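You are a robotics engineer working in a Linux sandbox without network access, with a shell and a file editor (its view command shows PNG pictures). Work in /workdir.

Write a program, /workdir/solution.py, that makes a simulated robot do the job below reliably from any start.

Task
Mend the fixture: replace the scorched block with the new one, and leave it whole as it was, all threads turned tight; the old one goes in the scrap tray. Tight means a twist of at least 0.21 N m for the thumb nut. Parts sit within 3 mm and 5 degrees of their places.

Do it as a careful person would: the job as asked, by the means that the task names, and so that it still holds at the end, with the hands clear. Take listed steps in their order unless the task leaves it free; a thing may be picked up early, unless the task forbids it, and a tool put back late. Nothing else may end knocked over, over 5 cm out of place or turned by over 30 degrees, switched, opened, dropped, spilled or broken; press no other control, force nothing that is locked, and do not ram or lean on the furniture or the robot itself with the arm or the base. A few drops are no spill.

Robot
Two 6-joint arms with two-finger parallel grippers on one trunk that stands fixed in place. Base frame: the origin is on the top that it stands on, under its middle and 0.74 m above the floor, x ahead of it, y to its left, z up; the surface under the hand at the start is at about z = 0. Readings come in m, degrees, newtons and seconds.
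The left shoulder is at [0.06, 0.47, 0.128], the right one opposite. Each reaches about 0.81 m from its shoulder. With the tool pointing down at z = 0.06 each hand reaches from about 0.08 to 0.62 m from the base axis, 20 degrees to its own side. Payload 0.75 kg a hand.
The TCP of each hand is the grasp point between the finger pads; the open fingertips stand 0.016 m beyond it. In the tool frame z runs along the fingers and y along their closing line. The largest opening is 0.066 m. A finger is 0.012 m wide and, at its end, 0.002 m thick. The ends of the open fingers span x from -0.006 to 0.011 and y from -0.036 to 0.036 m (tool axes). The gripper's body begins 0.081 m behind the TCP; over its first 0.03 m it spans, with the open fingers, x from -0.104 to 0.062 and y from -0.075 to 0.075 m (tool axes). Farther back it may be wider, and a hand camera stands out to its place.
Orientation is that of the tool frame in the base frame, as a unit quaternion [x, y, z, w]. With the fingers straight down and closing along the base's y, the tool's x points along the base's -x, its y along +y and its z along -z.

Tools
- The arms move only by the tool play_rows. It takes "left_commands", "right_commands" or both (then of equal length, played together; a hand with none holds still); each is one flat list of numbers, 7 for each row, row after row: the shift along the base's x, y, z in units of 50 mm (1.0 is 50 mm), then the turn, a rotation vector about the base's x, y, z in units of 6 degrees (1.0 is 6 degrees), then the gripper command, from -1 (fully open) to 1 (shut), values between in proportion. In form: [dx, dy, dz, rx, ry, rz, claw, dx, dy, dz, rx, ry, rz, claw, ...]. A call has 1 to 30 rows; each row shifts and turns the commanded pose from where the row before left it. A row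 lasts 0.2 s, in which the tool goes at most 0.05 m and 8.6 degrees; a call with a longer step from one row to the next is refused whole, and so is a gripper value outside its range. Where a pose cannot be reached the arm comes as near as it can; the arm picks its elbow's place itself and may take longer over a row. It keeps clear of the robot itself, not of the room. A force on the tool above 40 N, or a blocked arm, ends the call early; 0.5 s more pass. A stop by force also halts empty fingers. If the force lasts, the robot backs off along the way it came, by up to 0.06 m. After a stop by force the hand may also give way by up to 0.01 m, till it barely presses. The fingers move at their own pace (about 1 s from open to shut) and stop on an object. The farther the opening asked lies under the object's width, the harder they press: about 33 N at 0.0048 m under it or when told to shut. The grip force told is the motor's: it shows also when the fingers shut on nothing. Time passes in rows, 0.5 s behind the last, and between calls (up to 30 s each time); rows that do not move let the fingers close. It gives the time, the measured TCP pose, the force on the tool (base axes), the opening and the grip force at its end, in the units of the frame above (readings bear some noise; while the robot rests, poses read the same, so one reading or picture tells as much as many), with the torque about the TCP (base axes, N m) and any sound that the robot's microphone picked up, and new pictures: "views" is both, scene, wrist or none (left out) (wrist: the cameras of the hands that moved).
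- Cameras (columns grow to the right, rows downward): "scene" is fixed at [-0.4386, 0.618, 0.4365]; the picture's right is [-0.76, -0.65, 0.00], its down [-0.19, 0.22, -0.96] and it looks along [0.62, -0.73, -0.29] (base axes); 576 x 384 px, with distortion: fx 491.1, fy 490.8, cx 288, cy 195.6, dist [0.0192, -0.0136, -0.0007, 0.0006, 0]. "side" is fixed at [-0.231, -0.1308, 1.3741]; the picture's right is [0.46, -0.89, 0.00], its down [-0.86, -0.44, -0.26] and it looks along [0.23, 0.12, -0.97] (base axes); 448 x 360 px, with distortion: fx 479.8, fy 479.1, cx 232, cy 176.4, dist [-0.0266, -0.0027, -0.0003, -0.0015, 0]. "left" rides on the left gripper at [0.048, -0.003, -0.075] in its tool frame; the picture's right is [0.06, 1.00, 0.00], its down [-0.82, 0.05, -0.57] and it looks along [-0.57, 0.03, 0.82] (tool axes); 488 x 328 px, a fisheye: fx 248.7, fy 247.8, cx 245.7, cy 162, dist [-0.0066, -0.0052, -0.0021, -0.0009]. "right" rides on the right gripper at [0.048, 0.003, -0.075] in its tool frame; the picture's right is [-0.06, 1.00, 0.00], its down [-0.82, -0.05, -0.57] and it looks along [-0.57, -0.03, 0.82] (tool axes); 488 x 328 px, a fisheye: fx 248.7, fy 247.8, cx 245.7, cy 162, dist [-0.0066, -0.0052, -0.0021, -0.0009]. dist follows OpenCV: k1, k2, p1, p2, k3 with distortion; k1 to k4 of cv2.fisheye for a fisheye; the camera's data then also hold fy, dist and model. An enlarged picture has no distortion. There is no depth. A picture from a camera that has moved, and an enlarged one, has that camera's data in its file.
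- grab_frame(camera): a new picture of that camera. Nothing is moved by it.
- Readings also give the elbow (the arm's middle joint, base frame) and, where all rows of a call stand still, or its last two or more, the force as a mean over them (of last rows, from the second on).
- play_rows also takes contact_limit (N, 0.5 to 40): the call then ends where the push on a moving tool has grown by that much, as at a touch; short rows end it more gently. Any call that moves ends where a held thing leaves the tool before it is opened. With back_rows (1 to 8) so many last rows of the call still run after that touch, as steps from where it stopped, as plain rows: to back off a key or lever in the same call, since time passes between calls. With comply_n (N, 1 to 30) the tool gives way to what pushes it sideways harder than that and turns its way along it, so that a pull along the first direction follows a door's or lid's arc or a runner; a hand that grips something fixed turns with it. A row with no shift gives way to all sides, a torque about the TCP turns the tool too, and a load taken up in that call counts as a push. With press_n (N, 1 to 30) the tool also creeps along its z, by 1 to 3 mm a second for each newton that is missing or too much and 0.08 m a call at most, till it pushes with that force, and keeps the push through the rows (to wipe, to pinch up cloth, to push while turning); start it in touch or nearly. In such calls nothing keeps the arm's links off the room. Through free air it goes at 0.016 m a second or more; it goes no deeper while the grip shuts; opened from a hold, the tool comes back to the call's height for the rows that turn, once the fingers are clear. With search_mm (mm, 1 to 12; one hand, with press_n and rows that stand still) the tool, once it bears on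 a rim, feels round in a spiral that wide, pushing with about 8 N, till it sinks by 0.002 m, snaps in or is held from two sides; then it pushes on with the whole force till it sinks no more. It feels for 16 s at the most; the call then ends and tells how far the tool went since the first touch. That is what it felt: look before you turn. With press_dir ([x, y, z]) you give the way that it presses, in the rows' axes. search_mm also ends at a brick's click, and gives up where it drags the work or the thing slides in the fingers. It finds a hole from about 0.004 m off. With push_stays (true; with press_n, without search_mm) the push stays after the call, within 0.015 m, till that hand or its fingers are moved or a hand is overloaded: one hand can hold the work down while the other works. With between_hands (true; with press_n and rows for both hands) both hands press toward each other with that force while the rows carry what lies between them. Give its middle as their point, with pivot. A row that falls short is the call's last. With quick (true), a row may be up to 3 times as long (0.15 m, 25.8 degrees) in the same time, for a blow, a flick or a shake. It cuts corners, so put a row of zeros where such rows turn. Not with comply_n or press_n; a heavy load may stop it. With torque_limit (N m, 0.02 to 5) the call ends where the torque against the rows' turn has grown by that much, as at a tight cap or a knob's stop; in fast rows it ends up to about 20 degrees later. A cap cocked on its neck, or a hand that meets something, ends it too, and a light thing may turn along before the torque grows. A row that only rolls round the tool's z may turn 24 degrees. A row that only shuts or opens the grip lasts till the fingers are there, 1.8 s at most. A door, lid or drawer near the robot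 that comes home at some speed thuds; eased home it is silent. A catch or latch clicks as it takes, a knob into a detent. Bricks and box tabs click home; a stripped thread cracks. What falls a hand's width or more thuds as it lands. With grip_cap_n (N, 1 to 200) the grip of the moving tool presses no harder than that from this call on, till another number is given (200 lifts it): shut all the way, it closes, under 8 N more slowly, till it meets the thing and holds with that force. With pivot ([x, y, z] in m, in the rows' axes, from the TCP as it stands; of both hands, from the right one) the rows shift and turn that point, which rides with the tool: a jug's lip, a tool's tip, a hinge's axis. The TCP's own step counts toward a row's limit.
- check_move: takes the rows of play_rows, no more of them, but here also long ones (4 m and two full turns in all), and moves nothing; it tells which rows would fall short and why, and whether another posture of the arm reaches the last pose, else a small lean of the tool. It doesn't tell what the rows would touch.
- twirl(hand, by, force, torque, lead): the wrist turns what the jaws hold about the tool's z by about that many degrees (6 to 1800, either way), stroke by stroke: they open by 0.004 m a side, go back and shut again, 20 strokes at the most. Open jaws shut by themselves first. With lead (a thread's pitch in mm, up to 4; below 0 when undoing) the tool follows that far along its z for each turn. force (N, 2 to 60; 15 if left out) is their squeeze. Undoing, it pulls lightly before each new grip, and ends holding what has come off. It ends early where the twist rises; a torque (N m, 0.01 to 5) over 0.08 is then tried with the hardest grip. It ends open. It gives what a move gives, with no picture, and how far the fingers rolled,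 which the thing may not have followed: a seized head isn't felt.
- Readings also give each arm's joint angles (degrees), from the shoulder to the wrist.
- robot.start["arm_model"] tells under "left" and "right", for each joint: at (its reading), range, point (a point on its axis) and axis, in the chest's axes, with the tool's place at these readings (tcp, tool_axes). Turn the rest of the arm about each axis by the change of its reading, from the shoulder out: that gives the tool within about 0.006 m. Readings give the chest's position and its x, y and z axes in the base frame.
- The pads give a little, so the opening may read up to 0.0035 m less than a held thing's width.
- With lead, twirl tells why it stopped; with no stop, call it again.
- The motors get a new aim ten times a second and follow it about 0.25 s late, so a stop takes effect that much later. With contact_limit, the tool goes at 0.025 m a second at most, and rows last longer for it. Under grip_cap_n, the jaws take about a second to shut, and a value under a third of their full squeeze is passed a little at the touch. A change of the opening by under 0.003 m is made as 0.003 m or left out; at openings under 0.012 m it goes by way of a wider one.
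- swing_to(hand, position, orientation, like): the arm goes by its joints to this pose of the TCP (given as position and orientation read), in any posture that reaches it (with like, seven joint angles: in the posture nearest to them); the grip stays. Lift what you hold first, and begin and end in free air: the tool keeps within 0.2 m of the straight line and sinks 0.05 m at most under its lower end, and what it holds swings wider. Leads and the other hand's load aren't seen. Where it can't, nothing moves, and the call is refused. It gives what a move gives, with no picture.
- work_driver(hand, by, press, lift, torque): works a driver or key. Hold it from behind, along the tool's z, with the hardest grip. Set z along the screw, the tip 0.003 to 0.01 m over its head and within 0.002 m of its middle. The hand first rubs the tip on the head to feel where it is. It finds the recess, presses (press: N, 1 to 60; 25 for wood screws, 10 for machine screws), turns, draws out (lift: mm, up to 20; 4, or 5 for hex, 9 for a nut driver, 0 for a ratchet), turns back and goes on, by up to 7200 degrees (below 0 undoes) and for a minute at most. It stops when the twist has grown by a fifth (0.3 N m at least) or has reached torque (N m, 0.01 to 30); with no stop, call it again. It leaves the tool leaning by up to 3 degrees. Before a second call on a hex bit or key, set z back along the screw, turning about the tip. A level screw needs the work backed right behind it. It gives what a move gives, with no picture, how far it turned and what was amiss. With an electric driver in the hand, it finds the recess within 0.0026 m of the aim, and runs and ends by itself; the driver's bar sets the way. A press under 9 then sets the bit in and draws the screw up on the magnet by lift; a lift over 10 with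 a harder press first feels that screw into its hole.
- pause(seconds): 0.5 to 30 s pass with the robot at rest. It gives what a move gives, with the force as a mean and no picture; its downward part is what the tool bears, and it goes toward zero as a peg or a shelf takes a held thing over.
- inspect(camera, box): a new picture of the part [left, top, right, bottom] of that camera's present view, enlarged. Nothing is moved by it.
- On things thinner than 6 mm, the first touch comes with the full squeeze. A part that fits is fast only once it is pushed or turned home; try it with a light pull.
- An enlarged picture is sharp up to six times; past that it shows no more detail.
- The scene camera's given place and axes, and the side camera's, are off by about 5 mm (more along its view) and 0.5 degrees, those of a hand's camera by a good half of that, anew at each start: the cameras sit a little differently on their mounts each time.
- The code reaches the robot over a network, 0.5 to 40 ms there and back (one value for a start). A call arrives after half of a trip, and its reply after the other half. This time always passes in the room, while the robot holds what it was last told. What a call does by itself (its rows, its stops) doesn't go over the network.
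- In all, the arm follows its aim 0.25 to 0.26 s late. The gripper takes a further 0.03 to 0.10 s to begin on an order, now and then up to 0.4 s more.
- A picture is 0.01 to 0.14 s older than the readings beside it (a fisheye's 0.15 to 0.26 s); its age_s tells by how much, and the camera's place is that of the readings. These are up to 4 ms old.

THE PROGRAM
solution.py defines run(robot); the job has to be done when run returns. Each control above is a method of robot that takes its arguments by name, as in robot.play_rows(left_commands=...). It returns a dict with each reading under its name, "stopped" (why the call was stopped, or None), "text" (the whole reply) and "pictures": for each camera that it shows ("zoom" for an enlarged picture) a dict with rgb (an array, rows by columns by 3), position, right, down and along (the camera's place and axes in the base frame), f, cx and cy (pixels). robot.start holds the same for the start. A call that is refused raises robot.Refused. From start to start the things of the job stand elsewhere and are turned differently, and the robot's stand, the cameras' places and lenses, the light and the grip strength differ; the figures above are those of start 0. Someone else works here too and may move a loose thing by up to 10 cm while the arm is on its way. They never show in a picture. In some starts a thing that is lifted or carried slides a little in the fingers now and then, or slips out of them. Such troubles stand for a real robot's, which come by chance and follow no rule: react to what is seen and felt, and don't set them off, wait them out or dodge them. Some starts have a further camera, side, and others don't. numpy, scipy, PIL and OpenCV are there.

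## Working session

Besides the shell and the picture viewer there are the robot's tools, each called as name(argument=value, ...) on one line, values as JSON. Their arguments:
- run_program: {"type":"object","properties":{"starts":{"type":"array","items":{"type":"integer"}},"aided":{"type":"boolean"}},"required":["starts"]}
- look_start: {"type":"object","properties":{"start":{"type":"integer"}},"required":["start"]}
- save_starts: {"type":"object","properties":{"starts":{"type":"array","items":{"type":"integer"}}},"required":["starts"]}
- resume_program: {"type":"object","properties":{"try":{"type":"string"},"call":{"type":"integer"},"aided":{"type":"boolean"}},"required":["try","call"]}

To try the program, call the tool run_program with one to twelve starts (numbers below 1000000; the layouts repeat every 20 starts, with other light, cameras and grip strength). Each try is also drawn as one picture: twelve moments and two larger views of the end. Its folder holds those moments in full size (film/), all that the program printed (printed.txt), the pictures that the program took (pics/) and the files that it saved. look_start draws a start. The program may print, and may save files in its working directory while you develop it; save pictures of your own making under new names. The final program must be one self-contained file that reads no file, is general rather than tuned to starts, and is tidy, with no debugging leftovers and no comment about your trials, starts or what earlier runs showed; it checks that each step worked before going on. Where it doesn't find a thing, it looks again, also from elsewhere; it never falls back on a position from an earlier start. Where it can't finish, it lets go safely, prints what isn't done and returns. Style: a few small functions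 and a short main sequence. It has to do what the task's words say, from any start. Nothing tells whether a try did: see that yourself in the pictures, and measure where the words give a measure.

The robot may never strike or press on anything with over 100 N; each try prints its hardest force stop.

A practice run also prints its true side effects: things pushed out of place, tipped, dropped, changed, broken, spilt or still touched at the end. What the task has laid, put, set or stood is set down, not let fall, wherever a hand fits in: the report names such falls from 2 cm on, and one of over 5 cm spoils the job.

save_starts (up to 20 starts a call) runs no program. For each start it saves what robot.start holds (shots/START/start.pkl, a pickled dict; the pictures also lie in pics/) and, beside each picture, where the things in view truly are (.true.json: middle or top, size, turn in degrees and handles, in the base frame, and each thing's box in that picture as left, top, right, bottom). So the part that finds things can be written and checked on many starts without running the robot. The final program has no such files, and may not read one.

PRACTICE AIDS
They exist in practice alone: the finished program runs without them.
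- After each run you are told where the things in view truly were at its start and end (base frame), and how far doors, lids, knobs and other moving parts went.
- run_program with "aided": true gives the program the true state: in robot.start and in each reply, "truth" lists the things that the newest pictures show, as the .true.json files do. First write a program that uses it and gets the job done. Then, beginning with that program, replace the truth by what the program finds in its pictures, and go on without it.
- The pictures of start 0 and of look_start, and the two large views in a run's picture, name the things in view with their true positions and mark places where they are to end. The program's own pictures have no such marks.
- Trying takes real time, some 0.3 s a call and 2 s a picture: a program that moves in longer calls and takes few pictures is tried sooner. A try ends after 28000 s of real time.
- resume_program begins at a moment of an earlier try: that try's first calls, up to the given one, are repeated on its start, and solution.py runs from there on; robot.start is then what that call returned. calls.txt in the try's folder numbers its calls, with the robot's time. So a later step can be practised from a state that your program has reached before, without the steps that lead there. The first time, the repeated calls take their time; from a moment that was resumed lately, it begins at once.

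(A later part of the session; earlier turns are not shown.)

```bash
cd /workdir && python3 -c "
import pickle,json
for s in range(20):
    d=pickle.load(open(f'shots/{s}/start.pkl','rb'))
    seen={}
    for c in ['scene','side','left','right']:
        try: t=json.load(open(f'shots/{s}/pics/000_{c}.true.json'))
        except: continue
        for th in t['things']:
            seen[(th['name'],tuple(th.get('centre',th.get('top'))))]=th
    print('---',s,list(d['pictures']),d['left_position'],d['right_position'],d['pictures']['scene']['position'],d['pictures']['scene']['rgb'].shape,d['pictures']['left']['rgb'].shape,d['pictures']['left']['f'],d['pictures']['left'].get('model'), d['arm_model']['left']['point'][1], d['chest position'])
    for k,th in seen.items():
        print('   ',k,th['size'],th['yaw'],th.get('foot_top_z'))
"
```

```text
--- 0 ['scene', 'right', 'left', 'side'] [0.2607, 0.1243, 0.2936] [0.2758, -0.084, 0.2936] [-0.4386  0.618   0.4365] (384, 576, 3) (328, 488, 3) 248.7 fisheye [0.06, 0.47, 0.0] [0.0, 0.0001, 0.128]
    ('new block', (0.186, 0.297, 0.016)) [0.07, 0.046, 0.031] 119.0 [0.0, 0.031]
    ('nest plate', (0.17, 0.01, 0.073)) [0.168, 0.056, 0.013] -90.0 [0.067, 0.08]
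    ('pressure bridge', (0.17, 0.01, 0.099)) [0.168, 0.036, 0.036] -90.0 [0.081, 0.117]
    ('spacer sleeve', (0.17, 0.078, 0.09)) [0.02, 0.019, 0.03] -90.0 [0.075, 0.105]
    ('thrust collar', (0.17, 0.078, 0.121)) [0.025, 0.024, 0.009] -90.0 [0.117, 0.126]
    ('spacer sleeve', (0.17, -0.058, 0.09)) [0.02, 0.019, 0.03] -90.0 [0.075, 0.105]
    ('thrust collar', (0.17, -0.058, 0.121)) [0.025, 0.024, 0.009] -90.0 [0.117, 0.126]
    ('thumb nut', (0.17, 0.078, 0.134)) [0.032, 0.03, 0.017] -90.0 [0.126, 0.143]
    ('thumb nut', (0.17, -0.058, 0.134)) [0.032, 0.03, 0.017] -90.0 [0.126, 0.143]
    ('scorched block', (0.17, 0.01, 0.06)) [0.07, 0.046, 0.031] -90.0 [0.045, 0.076]
    ('scrap bin', (0.103, -0.264, 0.004)) [0.164, 0.119] -92.0 None
    ('leaflet', (0.473, -0.043, 0.133)) [0.42, 0.193, 0.265] -90.0 [0.0, 0.265]
    ('scrap tray', (0.103, -0.264, 0.023)) [0.17, 0.125, 0.045] -92.0 [0.0, 0.045]
--- 1 ['scene', 'right', 'left', 'side'] [0.2948, 0.196, 0.3178] [0.3008, -0.4703, 0.325] [-0.4348  0.3925  0.761 ] (384, 576, 3) (328, 488, 3) 248.7 fisheye [0.06, 0.47, 0.0] [-0.0001, -0.0, 0.128]
    ('new block', (0.173, 0.275, 0.016)) [0.07, 0.046, 0.031] 63.0 [0.0, 0.031]
    ('nest plate', (0.22, 0.06, 0.073)) [0.168, 0.056, 0.013] -90.0 [0.067, 0.08]
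    ('pressure bridge', (0.22, 0.06, 0.099)) [0.168, 0.036, 0.036] -90.0 [0.081, 0.117]
    ('spacer sleeve', (0.22, 0.128, 0.09)) [0.02, 0.019, 0.03] -90.0 [0.075, 0.105]
    ('thrust collar', (0.22, 0.128, 0.121)) [0.025, 0.024, 0.009] -90.0 [0.117, 0.126]
    ('spacer sleeve', (0.22, -0.008, 0.09)) [0.02, 0.019, 0.03] -90.0 [0.075, 0.105]
    ('thrust collar', (0.22, -0.008, 0.121)) [0.025, 0.024, 0.009] -90.0 [0.117, 0.126]
    ('thumb nut', (0.22, 0.128, 0.134)) [0.032, 0.03, 0.017] -90.0 [0.126, 0.143]
    ('thumb nut', (0.22, -0.008, 0.134)) [0.032, 0.03, 0.017] -90.0 [0.126, 0.143]
    ('scorched block', (0.22, 0.06, 0.06)) [0.07, 0.046, 0.031] -90.0 [0.045, 0.076]
    ('scrap bin', (0.194, -0.243, 0.004)) [0.164, 0.119] -109.0 None
    ('leaflet', (0.507, 0.207, 0.133)) [0.42, 0.193, 0.265] -82.0 [0.0, 0.265]
    ('scrap tray', (0.194, -0.243, 0.023)) [0.17, 0.125, 0.045] -109.0 [0.0, 0.045]
--- 2 ['scene', 'right', 'left', 'side'] [0.2837, 0.0539, 0.2932] [0.3241, -0.2641, 0.2946] [-0.2518  0.3761  0.667 ] (384, 576, 3) (328, 488, 3) 248.7 fisheye [0.06, 0.47, 0.0] [0.0001, -0.0001, 0.1281]
    ('new block', (0.299, 0.125, 0.016)) [0.07, 0.046, 0.031] -11.0 [0.0, 0.031]
    ('nest plate', (0.22, -0.04, 0.073)) [0.168, 0.056, 0.013] -90.0 [0.067, 0.08]
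    ('pressure bridge', (0.22, -0.04, 0.099)) [0.168, 0.036, 0.036] -90.0 [0.081, 0.117]
    ('spacer sleeve', (0.22, 0.028, 0.09)) [0.02, 0.019, 0.03] -90.0 [0.075, 0.105]
    ('thrust collar', (0.22, 0.028, 0.121)) [0.025, 0.024, 0.009] -90.0 [0.117, 0.126]
    ('spacer sleeve', (0.22, -0.108, 0.09)) [0.02, 0.019, 0.03] -90.0 [0.075, 0.105]
    ('thrust collar', (0.22, -0.108, 0.121)) [0.025, 0.024, 0.009] -90.0 [0.117, 0.126]
    ('thumb nut', (0.22, 0.028, 0.134)) [0.032, 0.03, 0.017] -90.0 [0.126, 0.143]
    ('thumb nut', (0.22, -0.108, 0.134)) [0.032, 0.03, 0.017] -90.0 [0.126, 0.143]
    ('scorched block', (0.22, -0.04, 0.06)) [0.07, 0.046, 0.031] -90.0 [0.045, 0.076]
    ('scrap bin', (0.291, -0.295, 0.004)) [0.164, 0.119] -69.0 None
    ('scrap tray', (0.291, -0.295, 0.023)) [0.17, 0.125, 0.045] -69.0 [0.0, 0.045]
    ('leaflet', (0.53, -0.076, 0.133)) [0.42, 0.193, 0.265] -92.0 [0.0, 0.265]
--- 3 ['scene', 'right', 'left', 'side'] [0.2635, 0.1185, 0.2935] [0.2737, -0.0924, 0.3151] [-0.7077 -0.7941  0.6827] (384, 576, 3) (328, 488, 3) 248.7 fisheye [0.06, 0.47, 0.0] [0.0001, -0.0001, 0.1279]
    ('new block', (0.2, 0.246, 0.016)) [0.07, 0.046, 0.031] -132.0 [0.0, 0.031]
    ('nest plate', (0.17, 0.01, 0.073)) [0.168, 0.056, 0.013] -90.0 [0.067, 0.08]
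    ('pressure bridge', (0.17, 0.01, 0.099)) [0.168, 0.036, 0.036] -90.0 [0.081, 0.117]
    ('spacer sleeve', (0.17, 0.078, 0.09)) [0.02, 0.019, 0.03] -90.0 [0.075, 0.105]
    ('thrust collar', (0.17, 0.078, 0.121)) [0.025, 0.024, 0.009] -90.0 [0.117, 0.126]
    ('spacer sleeve', (0.17, -0.058, 0.09)) [0.02, 0.019, 0.03] -90.0 [0.075, 0.105]
    ('thrust collar', (0.17, -0.058, 0.121)) [0.025, 0.024, 0.009] -90.0 [0.117, 0.126]
    ('thumb nut', (0.17, 0.078, 0.134)) [0.032, 0.03, 0.017] -90.0 [0.126, 0.143]
    ('thumb nut', (0.17, -0.058, 0.134)) [0.032, 0.03, 0.017] -90.0 [0.126, 0.143]
    ('scorched block', (0.17, 0.01, 0.06)) [0.07, 0.046, 0.031] -90.0 [0.045, 0.076]
    ('scrap bin', (0.183, -0.284, 0.004)) [0.164, 0.119] -64.0 None
    ('leaflet', (0.396, 0.111, 0.133)) [0.42, 0.193, 0.265] -102.0 [0.0, 0.265]
    ('scrap tray', (0.183, -0.284, 0.023)) [0.17, 0.125, 0.045] -64.0 [0.0, 0.045]
--- 4 ['scene', 'right', 'left', 'side'] [0.2591, 0.1278, 0.2938] [0.2696, -0.1029, 0.2936] [-0.3006  0.4509  0.7005] (384, 576, 3) (328, 488, 3) 248.7 fisheye [0.06, 0.47, 0.0] [0.0001, -0.0001, 0.1279]
    ('new block', (0.162, 0.212, 0.016)) [0.07, 0.046, 0.031] 123.0 [0.0, 0.031]
    ('nest plate', (0.17, 0.01, 0.073)) [0.168, 0.056, 0.013] -90.0 [0.067, 0.08]
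    ('pressure bridge', (0.17, 0.01, 0.099)) [0.168, 0.036, 0.036] -90.0 [0.081, 0.117]
    ('spacer sleeve', (0.17, 0.078, 0.09)) [0.02, 0.019, 0.03] -90.0 [0.075, 0.105]
    ('thrust collar', (0.17, 0.078, 0.121)) [0.025, 0.024, 0.009] -90.0 [0.117, 0.126]
    ('spacer sleeve', (0.17, -0.058, 0.09)) [0.02, 0.019, 0.03] -90.0 [0.075, 0.105]
    ('thrust collar', (0.17, -0.058, 0.121)) [0.025, 0.024, 0.009] -90.0 [0.117, 0.126]
    ('thumb nut', (0.17, 0.078, 0.134)) [0.032, 0.03, 0.017] -90.0 [0.126, 0.143]
    ('thumb nut', (0.17, -0.058, 0.134)) [0.032, 0.03, 0.017] -90.0 [0.126, 0.143]
    ('scorched block', (0.17, 0.01, 0.06)) [0.07, 0.046, 0.031] -90.0 [0.045, 0.076]
    ('scrap bin', (0.228, -0.249, 0.004)) [0.164, 0.119] -71.0 None
    ('leaflet', (0.459, 0.034, 0.133)) [0.42, 0.193, 0.265] -92.0 [0.0, 0.265]
    ('scrap tray', (0.228, -0.249, 0.023)) [0.17, 0.125, 0.045] -71.0 [0.0, 0.045]
--- 5 ['scene', 'right', 'left', 'side'] [0.2747, 0.0891, 0.2931] [0.265, -0.1138, 0.2934] [-0.3197  0.5631  0.3616] (384, 576, 3) (328, 488, 3) 248.7 fisheye [0.06, 0.47, 0.0] [-0.0001, -0.0, 0.128]
    ('new block', (0.243, 0.146, 0.016)) [0.07, 0.046, 0.031] -104.0 [0.0, 0.031]
    ('nest plate', (0.17, 0.01, 0.073)) [0.168, 0.056, 0.013] -90.0 [0.067, 0.08]
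    ('pressure bridge', (0.17, 0.01, 0.099)) [0.168, 0.036, 0.036] -90.0 [0.081, 0.117]
    ('spacer sleeve', (0.17, 0.078, 0.09)) [0.02, 0.019, 0.03] -90.0 [0.075, 0.105]
    ('thrust collar', (0.17, 0.078, 0.121)) [0.025, 0.024, 0.009] -90.0 [0.117, 0.126]
    ('spacer sleeve', (0.17, -0.058, 0.09)) [0.02, 0.019, 0.03] -90.0 [0.075, 0.105]
    ('thrust collar', (0.17, -0.058, 0.121)) [0.025, 0.024, 0.009] -90.0 [0.117, 0.126]
    ('thumb nut', (0.17, 0.078, 0.134)) [0.032, 0.03, 0.017] -90.0 [0.126, 0.143]
    ('thumb nut', (0.17, -0.058, 0.134)) [0.032, 0.03, 0.017] -90.0 [0.126, 0.143]
    ('scorched block', (0.17, 0.01, 0.06)) [0.07, 0.046, 0.031] -90.0 [0.045, 0.076]
    ('scrap bin', (0.134, -0.25, 0.004)) [0.164, 0.119] -122.0 None
    ('leaflet', (0.461, 0.009, 0.133)) [0.42, 0.193, 0.265] -77.0 [0.0, 0.265]
    ('scrap tray', (0.134, -0.25, 0.023)) [0.17, 0.125, 0.045] -122.0 [0.0, 0.045]
--- 6 ['scene', 'right', 'left', 'side'] [0.3207, 0.2684, 0.2945] [0.2805, -0.0681, 0.2929] [-0.2775  0.6498  0.4711] (384, 576, 3) (328, 488, 3) 248.7 fisheye [0.06, 0.47, 0.0] [0.0, 0.0001, 0.1279]
    ('new block', (0.127, 0.26, 0.016)) [0.07, 0.046, 0.031] 149.0 [0.0, 0.031]
    ('nest plate', (0.22, 0.06, 0.073)) [0.168, 0.056, 0.013] -90.0 [0.067, 0.08]
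    ('pressure bridge', (0.22, 0.06, 0.099)) [0.168, 0.036, 0.036] -90.0 [0.081, 0.117]
    ('spacer sleeve', (0.22, 0.128, 0.09)) [0.02, 0.019, 0.03] -90.0 [0.075, 0.105]
    ('thrust collar', (0.22, 0.128, 0.121)) [0.025, 0.024, 0.009] -90.0 [0.117, 0.126]
    ('spacer sleeve', (0.22, -0.008, 0.09)) [0.02, 0.019, 0.03] -90.0 [0.075, 0.105]
    ('thrust collar', (0.22, -0.008, 0.121)) [0.025, 0.024, 0.009] -90.0 [0.117, 0.126]
    ('thumb nut', (0.22, 0.128, 0.134)) [0.032, 0.03, 0.017] -90.0 [0.126, 0.143]
    ('thumb nut', (0.22, -0.008, 0.134)) [0.032, 0.03, 0.017] -90.0 [0.126, 0.143]
    ('scorched block', (0.22, 0.06, 0.06)) [0.07, 0.046, 0.031] -90.0 [0.045, 0.076]
    ('scrap bin', (0.316, -0.248, 0.004)) [0.164, 0.119] -92.0 None
    ('leaflet', (0.495, 0.108, 0.133)) [0.42, 0.193, 0.265] -72.0 [0.0, 0.265]
    ('scrap tray', (0.316, -0.248, 0.023)) [0.17, 0.125, 0.045] -92.0 [0.0, 0.045]
--- 7 ['scene', 'right', 'left', 'side'] [0.2841, 0.0503, 0.2932] [0.2915, -0.1998, 0.2949] [-0.4088 -0.5564  0.7417] (384, 576, 3) (328, 488, 3) 248.7 fisheye [0.06, 0.47, 0.0] [-0.0, -0.0001, 0.128]
    ('new block', (0.191, 0.307, 0.016)) [0.07, 0.046, 0.031] 81.0 [0.0, 0.031]
    ('nest plate', (0.22, -0.04, 0.073)) [0.168, 0.056, 0.013] -90.0 [0.067, 0.08]
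    ('pressure bridge', (0.22, -0.04, 0.099)) [0.168, 0.036, 0.036] -90.0 [0.081, 0.117]
    ('spacer sleeve', (0.22, 0.028, 0.09)) [0.02, 0.019, 0.03] -90.0 [0.075, 0.105]
    ('thrust collar', (0.22, 0.028, 0.121)) [0.025, 0.024, 0.009] -90.0 [0.117, 0.126]
    ('spacer sleeve', (0.22, -0.108, 0.09)) [0.02, 0.019, 0.03] -90.0 [0.075, 0.105]
    ('thrust collar', (0.22, -0.108, 0.121)) [0.025, 0.024, 0.009] -90.0 [0.117, 0.126]
    ('thumb nut', (0.22, 0.028, 0.134)) [0.032, 0.03, 0.017] -90.0 [0.126, 0.143]
    ('thumb nut', (0.22, -0.108, 0.134)) [0.032, 0.03, 0.017] -90.0 [0.126, 0.143]
    ('scorched block', (0.22, -0.04, 0.06)) [0.07, 0.046, 0.031] -90.0 [0.045, 0.076]
    ('scrap bin', (0.243, -0.383, 0.004)) [0.164, 0.119] -52.0 None
    ('leaflet', (0.499, 0.09, 0.133)) [0.42, 0.193, 0.265] -103.0 [0.0, 0.265]
    ('scrap tray', (0.243, -0.383, 0.023)) [0.17, 0.125, 0.045] -52.0 [0.0, 0.045]
--- 8 ['scene', 'right', 'left', 'side'] [0.2642, 0.1175, 0.3169] [0.2739, -0.0918, 0.2936] [-0.5017  0.798   0.9264] (384, 576, 3) (328, 488, 3) 248.7 fisheye [0.06, 0.47, 0.0] [-0.0001, -0.0001, 0.1282]
    ('new block', (0.141, 0.233, 0.016)) [0.07, 0.046, 0.031] 21.0 [0.0, 0.031]
    ('nest plate', (0.17, 0.01, 0.073)) [0.168, 0.056, 0.013] -90.0 [0.067, 0.08]
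    ('pressure bridge', (0.17, 0.01, 0.099)) [0.168, 0.036, 0.036] -90.0 [0.081, 0.117]
    ('spacer sleeve', (0.17, 0.078, 0.09)) [0.02, 0.019, 0.03] -90.0 [0.075, 0.105]
    ('thrust collar', (0.17, 0.078, 0.121)) [0.025, 0.024, 0.009] -90.0 [0.117, 0.126]
    ('spacer sleeve', (0.17, -0.058, 0.09)) [0.02, 0.019, 0.03] -90.0 [0.075, 0.105]
    ('thrust collar', (0.17, -0.058, 0.121)) [0.025, 0.024, 0.009] -90.0 [0.117, 0.126]
    ('thumb nut', (0.17, 0.078, 0.134)) [0.032, 0.03, 0.017] -90.0 [0.126, 0.143]
    ('thumb nut', (0.17, -0.058, 0.134)) [0.032, 0.03, 0.017] -90.0 [0.126, 0.143]
    ('scorched block', (0.17, 0.01, 0.06)) [0.07, 0.046, 0.031] -90.0 [0.045, 0.076]
    ('scrap bin', (0.218, -0.261, 0.004)) [0.164, 0.119] -79.0 None
    ('leaflet', (0.446, 0.164, 0.133)) [0.42, 0.193, 0.265] -98.0 [0.0, 0.265]
    ('scrap tray', (0.218, -0.261, 0.023)) [0.17, 0.125, 0.045] -79.0 [0.0, 0.045]
--- 9 ['scene', 'right', 'left', 'side'] [0.3972, 0.4706, 0.2895] [0.3147, -0.3388, 0.2948] [-0.2506  0.8168  1.1443] (384, 576, 3) (328, 488, 3) 248.7 fisheye [0.06, 0.47, 0.0] [0.0001, -0.0, 0.1281]
    ('new block', (0.276, 0.12, 0.016)) [0.07, 0.046, 0.031] -103.0 [0.0, 0.031]
    ('nest plate', (0.22, -0.09, 0.073)) [0.168, 0.056, 0.013] -90.0 [0.067, 0.08]
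    ('pressure bridge', (0.22, -0.09, 0.099)) [0.168, 0.036, 0.036] -90.0 [0.081, 0.117]
    ('spacer sleeve', (0.22, -0.022, 0.09)) [0.02, 0.019, 0.03] -90.0 [0.075, 0.105]
    ('thrust collar', (0.22, -0.022, 0.121)) [0.025, 0.024, 0.009] -90.0 [0.117, 0.126]
    ('spacer sleeve', (0.22, -0.158, 0.09)) [0.02, 0.019, 0.03] -90.0 [0.075, 0.105]
    ('thrust collar', (0.22, -0.158, 0.121)) [0.025, 0.024, 0.009] -90.0 [0.117, 0.126]
    ('thumb nut', (0.22, -0.022, 0.134)) [0.032, 0.03, 0.017] -90.0 [0.126, 0.143]
    ('thumb nut', (0.22, -0.158, 0.134)) [0.032, 0.03, 0.017] -90.0 [0.126, 0.143]
    ('scorched block', (0.22, -0.09, 0.06)) [0.07, 0.046, 0.031] -90.0 [0.045, 0.076]
    ('scrap bin', (0.298, -0.377, 0.004)) [0.164, 0.119] -120.0 None
    ('scrap tray', (0.298, -0.377, 0.023)) [0.17, 0.125, 0.045] -120.0 [0.0, 0.045]
--- 10 ['scene', 'right', 'left', 'side'] [0.3069, 0.1753, 0.2938] [0.2832, -0.0572, 0.2931] [-0.3147 -0.6002  0.6813] (384, 576, 3) (328, 488, 3) 248.7 fisheye [0.06, 0.47, 0.0] [0.0001, -0.0, 0.1281]
    ('new block', (0.187, 0.269, 0.016)) [0.07, 0.046, 0.031] 125.0 [0.0, 0.031]
    ('nest plate', (0.22, 0.06, 0.073)) [0.168, 0.056, 0.013] -90.0 [0.067, 0.08]
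    ('pressure bridge', (0.22, 0.06, 0.099)) [0.168, 0.036, 0.036] -90.0 [0.081, 0.117]
    ('spacer sleeve', (0.22, 0.128, 0.09)) [0.02, 0.019, 0.03] -90.0 [0.075, 0.105]
    ('thrust collar', (0.22, 0.128, 0.121)) [0.025, 0.024, 0.009] -90.0 [0.117, 0.126]
    ('spacer sleeve', (0.22, -0.008, 0.09)) [0.02, 0.019, 0.03] -90.0 [0.075, 0.105]
    ('thrust collar', (0.22, -0.008, 0.121)) [0.025, 0.024, 0.009] -90.0 [0.117, 0.126]
    ('thumb nut', (0.22, 0.128, 0.134)) [0.032, 0.03, 0.017] -90.0 [0.126, 0.143]
    ('thumb nut', (0.22, -0.008, 0.134)) [0.032, 0.03, 0.017] -90.0 [0.126, 0.143]
    ('scorched block', (0.22, 0.06, 0.06)) [0.07, 0.046, 0.031] -90.0 [0.045, 0.076]
    ('scrap bin', (0.216, -0.242, 0.004)) [0.164, 0.119] -63.0 None
    ('leaflet', (0.435, 0.17, 0.133)) [0.42, 0.193, 0.265] -96.0 [0.0, 0.265]
    ('scrap tray', (0.216, -0.242, 0.023)) [0.17, 0.125, 0.045] -63.0 [0.0, 0.045]
--- 11 ['scene', 'right', 'left', 'side'] [0.2754, 0.0868, 0.2932] [0.2581, -0.1286, 0.2939] [-0.4617 -0.8052  0.8773] (384, 576, 3) (328, 488, 3) 248.7 fisheye [0.06, 0.47, 0.0] [0.0001, -0.0, 0.128]
    ('new block', (0.238, 0.178, 0.016)) [0.07, 0.046, 0.031] 61.0 [0.0, 0.031]
    ('nest plate', (0.17, 0.01, 0.073)) [0.168, 0.056, 0.013] -90.0 [0.067, 0.08]
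    ('pressure bridge', (0.17, 0.01, 0.099)) [0.168, 0.036, 0.036] -90.0 [0.081, 0.117]
    ('spacer sleeve', (0.17, 0.078, 0.09)) [0.02, 0.019, 0.03] -90.0 [0.075, 0.105]
    ('thrust collar', (0.17, 0.078, 0.121)) [0.025, 0.024, 0.009] -90.0 [0.117, 0.126]
    ('spacer sleeve', (0.17, -0.058, 0.09)) [0.02, 0.019, 0.03] -90.0 [0.075, 0.105]
    ('thrust collar', (0.17, -0.058, 0.121)) [0.025, 0.024, 0.009] -90.0 [0.117, 0.126]
    ('thumb nut', (0.17, 0.078, 0.134)) [0.032, 0.03, 0.017] -90.0 [0.126, 0.143]
    ('thumb nut', (0.17, -0.058, 0.134)) [0.032, 0.03, 0.017] -90.0 [0.126, 0.143]
    ('scorched block', (0.17, 0.01, 0.06)) [0.07, 0.046, 0.031] -90.0 [0.045, 0.076]
    ('scrap bin', (0.19, -0.25, 0.004)) [0.164, 0.119] -83.0 None
    ('leaflet', (0.442, -0.04, 0.133)) [0.42, 0.193, 0.265] -96.0 [0.0, 0.265]
    ('scrap tray', (0.19, -0.25, 0.023)) [0.17, 0.125, 0.045] -83.0 [0.0, 0.045]
--- 12 ['scene', 'right', 'left', 'side'] [0.2727, 0.094, 0.2936] [0.2655, -0.1128, 0.2936] [-0.2774  0.7731  0.997 ] (384, 576, 3) (328, 488, 3) 248.7 fisheye [0.06, 0.47, 0.0] [0.0, -0.0002, 0.1279]
    ('new block', (0.254, 0.192, 0.016)) [0.07, 0.046, 0.031] 21.0 [0.0, 0.031]
    ('nest plate', (0.22, 0.01, 0.073)) [0.168, 0.056, 0.013] -90.0 [0.067, 0.08]
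    ('pressure bridge', (0.22, 0.01, 0.099)) [0.168, 0.036, 0.036] -90.0 [0.081, 0.117]
    ('spacer sleeve', (0.22, 0.078, 0.09)) [0.02, 0.019, 0.03] -90.0 [0.075, 0.105]
    ('thrust collar', (0.22, 0.078, 0.121)) [0.025, 0.024, 0.009] -90.0 [0.117, 0.126]
    ('thrust collar', (0.22, -0.058, 0.121)) [0.025, 0.024, 0.009] -90.0 [0.117, 0.126]
    ('thumb nut', (0.22, 0.078, 0.134)) [0.032, 0.03, 0.017] -90.0 [0.126, 0.143]
    ('thumb nut', (0.22, -0.058, 0.134)) [0.032, 0.03, 0.017] -90.0 [0.126, 0.143]
    ('scorched block', (0.22, 0.01, 0.06)) [0.07, 0.046, 0.031] -90.0 [0.045, 0.076]
    ('scrap bin', (0.294, -0.209, 0.004)) [0.164, 0.119] -106.0 None
    ('scrap tray', (0.294, -0.209, 0.023)) [0.17, 0.125, 0.045] -106.0 [0.0, 0.045]
    ('leaflet', (0.535, 0.118, 0.133)) [0.42, 0.193, 0.265] -91.0 [0.0, 0.265]
--- 13 ['scene', 'right', 'left', 'side'] [0.2751, 0.0871, 0.2935] [0.2719, -0.0983, 0.2935] [ 0.5022 -0.6414  0.7516] (384, 576, 3) (328, 488, 3) 248.7 fisheye [0.06, 0.47, 0.0] [0.0, -0.0001, 0.128]
    ('new block', (0.338, 0.191, 0.016)) [0.07, 0.046, 0.031] -124.0 [0.0, 0.031]
    ('nest plate', (0.27, 0.01, 0.073)) [0.168, 0.056, 0.013] -90.0 [0.067, 0.08]
    ('pressure bridge', (0.27, 0.01, 0.099)) [0.168, 0.036, 0.036] -90.0 [0.081, 0.117]
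    ('thrust collar', (0.27, 0.078, 0.121)) [0.025, 0.024, 0.009] -90.0 [0.117, 0.126]
    ('spacer sleeve', (0.27, -0.058, 0.09)) [0.02, 0.019, 0.03] -90.0 [0.075, 0.105]
    ('thrust collar', (0.27, -0.058, 0.121)) [0.025, 0.024, 0.009] -90.0 [0.117, 0.126]
    ('thumb nut', (0.27, 0.078, 0.134)) [0.032, 0.03, 0.017] -90.0 [0.126, 0.143]
    ('thumb nut', (0.27, -0.058, 0.134)) [0.032, 0.03, 0.017] -90.0 [0.126, 0.143]
    ('scorched block', (0.27, 0.01, 0.06)) [0.07, 0.046, 0.031] -90.0 [0.045, 0.076]
    ('scrap bin', (0.224, -0.273, 0.004)) [0.164, 0.119] -82.0 None
    ('scrap tray', (0.224, -0.273, 0.023)) [0.17, 0.125, 0.045] -82.0 [0.0, 0.045]
    ('leaflet', (0.556, -0.057, 0.133)) [0.42, 0.193, 0.265] -83.0 [0.0, 0.265]
--- 14 ['scene', 'right', 'left', 'side'] [0.2805, 0.0652, 0.2932] [0.3145, -0.1605, 0.2937] [-0.3232  0.4153  0.7272] (384, 576, 3) (328, 488, 3) 248.7 fisheye [0.06, 0.47, 0.0] [0.0, -0.0002, 0.128]
    ('new block', (0.305, 0.245, 0.016)) [0.07, 0.046, 0.031] -135.0 [0.0, 0.031]
    ('nest plate', (0.22, -0.04, 0.073)) [0.168, 0.056, 0.013] -90.0 [0.067, 0.08]
    ('pressure bridge', (0.22, -0.04, 0.099)) [0.168, 0.036, 0.036] -90.0 [0.081, 0.117]
    ('spacer sleeve', (0.22, 0.028, 0.09)) [0.02, 0.019, 0.03] -90.0 [0.075, 0.105]
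    ('thrust collar', (0.22, 0.028, 0.121)) [0.025, 0.024, 0.009] -90.0 [0.117, 0.126]
    ('spacer sleeve', (0.22, -0.108, 0.09)) [0.02, 0.019, 0.03] -90.0 [0.075, 0.105]
    ('thrust collar', (0.22, -0.108, 0.121)) [0.025, 0.024, 0.009] -90.0 [0.117, 0.126]
    ('thumb nut', (0.22, 0.028, 0.134)) [0.032, 0.03, 0.017] -90.0 [0.126, 0.143]
    ('thumb nut', (0.22, -0.108, 0.134)) [0.032, 0.03, 0.017] -90.0 [0.126, 0.143]
    ('scorched block', (0.22, -0.04, 0.06)) [0.07, 0.046, 0.031] -90.0 [0.045, 0.076]
    ('scrap bin', (0.249, -0.276, 0.004)) [0.164, 0.119] -61.0 None
    ('leaflet', (0.509, -0.113, 0.133)) [0.42, 0.193, 0.265] -86.0 [0.0, 0.265]
    ('scrap tray', (0.249, -0.276, 0.023)) [0.17, 0.125, 0.045] -61.0 [0.0, 0.045]
--- 15 ['scene', 'right', 'left', 'side'] [0.2868, 0.0425, 0.2929] [0.2961, -0.1927, 0.2947] [-0.3088  0.1963  0.7206] (384, 576, 3) (328, 488, 3) 248.7 fisheye [0.06, 0.47, 0.0] [0.0001, -0.0001, 0.128]
    ('new block', (0.34, 0.11, 0.016)) [0.07, 0.046, 0.031] -55.0 [0.0, 0.031]
    ('nest plate', (0.27, -0.04, 0.073)) [0.168, 0.056, 0.013] -90.0 [0.067, 0.08]
    ('pressure bridge', (0.27, -0.04, 0.099)) [0.168, 0.036, 0.036] -90.0 [0.081, 0.117]
    ('spacer sleeve', (0.27, 0.028, 0.09)) [0.02, 0.019, 0.03] -90.0 [0.075, 0.105]
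    ('thrust collar', (0.27, 0.028, 0.121)) [0.025, 0.024, 0.009] -90.0 [0.117, 0.126]
    ('spacer sleeve', (0.27, -0.108, 0.09)) [0.02, 0.019, 0.03] -90.0 [0.075, 0.105]
    ('thrust collar', (0.27, -0.108, 0.121)) [0.025, 0.024, 0.009] -90.0 [0.117, 0.126]
    ('thumb nut', (0.27, 0.028, 0.134)) [0.032, 0.03, 0.017] -90.0 [0.126, 0.143]
    ('thumb nut', (0.27, -0.108, 0.134)) [0.032, 0.03, 0.017] -90.0 [0.126, 0.143]
    ('scorched block', (0.27, -0.04, 0.06)) [0.07, 0.046, 0.031] -90.0 [0.045, 0.076]
    ('scrap bin', (0.242, -0.33, 0.004)) [0.164, 0.119] -72.0 None
    ('scrap tray', (0.242, -0.33, 0.023)) [0.17, 0.125, 0.045] -72.0 [0.0, 0.045]
    ('leaflet', (0.562, 0.0, 0.133)) [0.42, 0.193, 0.265] -76.0 [0.0, 0.265]
--- 16 ['scene', 'right', 'left', 'side'] [0.304, 0.1799, 0.2942] [0.2759, -0.0854, 0.2936] [-0.3471 -0.6637  0.4347] (384, 576, 3) (328, 488, 3) 248.7 fisheye [0.06, 0.47, 0.0] [0.0002, 0.0, 0.1278]
    ('new block', (0.274, 0.351, 0.016)) [0.07, 0.046, 0.031] -73.0 [0.0, 0.031]
    ('nest plate', (0.17, 0.01, 0.073)) [0.168, 0.056, 0.013] -90.0 [0.067, 0.08]
    ('pressure bridge', (0.17, 0.01, 0.099)) [0.168, 0.036, 0.036] -90.0 [0.081, 0.117]
    ('spacer sleeve', (0.17, 0.078, 0.09)) [0.02, 0.019, 0.03] -90.0 [0.075, 0.105]
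    ('thrust collar', (0.17, 0.078, 0.121)) [0.025, 0.024, 0.009] -90.0 [0.117, 0.126]
    ('spacer sleeve', (0.17, -0.058, 0.09)) [0.02, 0.019, 0.03] -90.0 [0.075, 0.105]
    ('thrust collar', (0.17, -0.058, 0.121)) [0.025, 0.024, 0.009] -90.0 [0.117, 0.126]
    ('thumb nut', (0.17, 0.078, 0.134)) [0.032, 0.03, 0.017] -90.0 [0.126, 0.143]
    ('thumb nut', (0.17, -0.058, 0.134)) [0.032, 0.03, 0.017] -90.0 [0.126, 0.143]
    ('scorched block', (0.17, 0.01, 0.06)) [0.07, 0.046, 0.031] -90.0 [0.045, 0.076]
    ('scrap bin', (0.173, -0.23, 0.004)) [0.164, 0.119] -106.0 None
    ('leaflet', (0.464, 0.034, 0.133)) [0.42, 0.193, 0.265] -85.0 [0.0, 0.265]
    ('scrap tray', (0.173, -0.23, 0.023)) [0.17, 0.125, 0.045] -106.0 [0.0, 0.045]
--- 17 ['scene', 'right', 'left', 'side'] [0.2688, 0.1049, 0.2936] [0.259, -0.1256, 0.2938] [-0.4304  0.8822  0.5879] (384, 576, 3) (328, 488, 3) 248.7 fisheye [0.06, 0.47, 0.0] [0.0001, 0.0, 0.1282]
    ('new block', (0.253, 0.187, 0.016)) [0.07, 0.046, 0.031] 107.0 [0.0, 0.031]
    ('nest plate', (0.17, 0.01, 0.073)) [0.168, 0.056, 0.013] -90.0 [0.067, 0.08]
    ('pressure bridge', (0.17, 0.01, 0.099)) [0.168, 0.036, 0.036] -90.0 [0.081, 0.117]
    ('spacer sleeve', (0.17, 0.078, 0.09)) [0.02, 0.019, 0.03] -90.0 [0.075, 0.105]
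    ('thrust collar', (0.17, 0.078, 0.121)) [0.025, 0.024, 0.009] -90.0 [0.117, 0.126]
    ('spacer sleeve', (0.17, -0.058, 0.09)) [0.02, 0.019, 0.03] -90.0 [0.075, 0.105]
    ('thrust collar', (0.17, -0.058, 0.121)) [0.025, 0.024, 0.009] -90.0 [0.117, 0.126]
    ('thumb nut', (0.17, 0.078, 0.134)) [0.032, 0.03, 0.017] -90.0 [0.126, 0.143]
    ('thumb nut', (0.17, -0.058, 0.134)) [0.032, 0.03, 0.017] -90.0 [0.126, 0.143]
    ('scorched block', (0.17, 0.01, 0.06)) [0.07, 0.046, 0.031] -90.0 [0.045, 0.076]
    ('scrap bin', (0.228, -0.293, 0.004)) [0.164, 0.119] -79.0 None
    ('leaflet', (0.476, -0.084, 0.133)) [0.42, 0.193, 0.265] -92.0 [0.0, 0.265]
    ('scrap tray', (0.228, -0.293, 0.023)) [0.17, 0.125, 0.045] -79.0 [0.0, 0.045]
--- 18 ['scene', 'right', 'left', 'side'] [0.2599, 0.1259, 0.2937] [0.2623, -0.1203, 0.2935] [-0.2568  0.5025  0.6594] (384, 576, 3) (328, 488, 3) 248.7 fisheye [0.06, 0.47, 0.0] [-0.0001, -0.0, 0.128]
    ('new block', (0.27, 0.237, 0.016)) [0.07, 0.046, 0.031] -142.0 [0.0, 0.031]
    ('nest plate', (0.27, 0.01, 0.073)) [0.168, 0.056, 0.013] -90.0 [0.067, 0.08]
    ('pressure bridge', (0.27, 0.01, 0.099)) [0.168, 0.036, 0.036] -90.0 [0.081, 0.117]
    ('spacer sleeve', (0.27, 0.078, 0.09)) [0.02, 0.019, 0.03] -90.0 [0.075, 0.105]
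    ('thrust collar', (0.27, 0.078, 0.121)) [0.025, 0.024, 0.009] -90.0 [0.117, 0.126]
    ('spacer sleeve', (0.27, -0.058, 0.09)) [0.02, 0.019, 0.03] -90.0 [0.075, 0.105]
    ('thrust collar', (0.27, -0.058, 0.121)) [0.025, 0.024, 0.009] -90.0 [0.117, 0.126]
    ('thumb nut', (0.27, 0.078, 0.134)) [0.032, 0.03, 0.017] -90.0 [0.126, 0.143]
    ('thumb nut', (0.27, -0.058, 0.134)) [0.032, 0.03, 0.017] -90.0 [0.126, 0.143]
    ('scorched block', (0.27, 0.01, 0.06)) [0.07, 0.046, 0.031] -90.0 [0.045, 0.076]
    ('scrap bin', (0.235, -0.333, 0.004)) [0.164, 0.119] -73.0 None
    ('scrap tray', (0.235, -0.333, 0.023)) [0.17, 0.125, 0.045] -73.0 [0.0, 0.045]
    ('leaflet', (0.546, -0.004, 0.133)) [0.42, 0.193, 0.265] -91.0 [0.0, 0.265]
--- 19 ['scene', 'right', 'left', 'side'] [0.2836, 0.2111, 0.2951] [0.2819, -0.0632, 0.2929] [-0.3645  0.4631  0.727 ] (384, 576, 3) (328, 488, 3) 248.7 fisheye [0.06, 0.47, 0.0] [-0.0001, -0.0001, 0.128]
    ('new block', (0.276, 0.316, 0.016)) [0.07, 0.046, 0.031] -58.0 [0.0, 0.031]
    ('nest plate', (0.22, 0.06, 0.073)) [0.168, 0.056, 0.013] -90.0 [0.067, 0.08]
    ('pressure bridge', (0.22, 0.06, 0.099)) [0.168, 0.036, 0.036] -90.0 [0.081, 0.117]
    ('spacer sleeve', (0.22, 0.128, 0.09)) [0.02, 0.019, 0.03] -90.0 [0.075, 0.105]
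    ('thrust collar', (0.22, 0.128, 0.121)) [0.025, 0.024, 0.009] -90.0 [0.117, 0.126]
    ('spacer sleeve', (0.22, -0.008, 0.09)) [0.02, 0.019, 0.03] -90.0 [0.075, 0.105]
    ('thrust collar', (0.22, -0.008, 0.121)) [0.025, 0.024, 0.009] -90.0 [0.117, 0.126]
    ('thumb nut', (0.22, 0.128, 0.134)) [0.032, 0.03, 0.017] -90.0 [0.126, 0.143]
    ('thumb nut', (0.22, -0.008, 0.134)) [0.032, 0.03, 0.017] -90.0 [0.126, 0.143]
    ('scorched block', (0.22, 0.06, 0.06)) [0.07, 0.046, 0.031] -90.0 [0.045, 0.076]
    ('scrap bin', (0.187, -0.234, 0.004)) [0.164, 0.119] -126.0 None
    ('leaflet', (0.496, 0.09, 0.133)) [0.42, 0.193, 0.265] -84.0 [0.0, 0.265]
    ('scrap tray', (0.187, -0.234, 0.023)) [0.17, 0.125, 0.045] -126.0 [0.0, 0.045]
```

```bash
cd /workdir && mkdir -p tmp && python3 -c "
import pickle,json,cv2,numpy as np
for cam in ['scene','side','left','right']:
  ims=[]
  for s in range(20):
    d=pickle.load(open(f'shots/{s}/start.pkl','rb'))
    im=d['pictures'][cam]['rgb'][:,:,::-1] if cam in d['pictures'] else np.zeros((10,10,3),np.uint8)
    im=cv2.resize(im,(480,320),interpolation=cv2.INTER_AREA)
    cv2.putText(im,str(s),(5,25),0,0.9,(0,255,255),2)
    ims.append(im)
  cv2.imwrite(f'tmp/all_{cam}.png',np.vstack([np.hstack(ims[i*4:i*4+4]) for i in range(5)]))
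"
```

```text
(no output)
```

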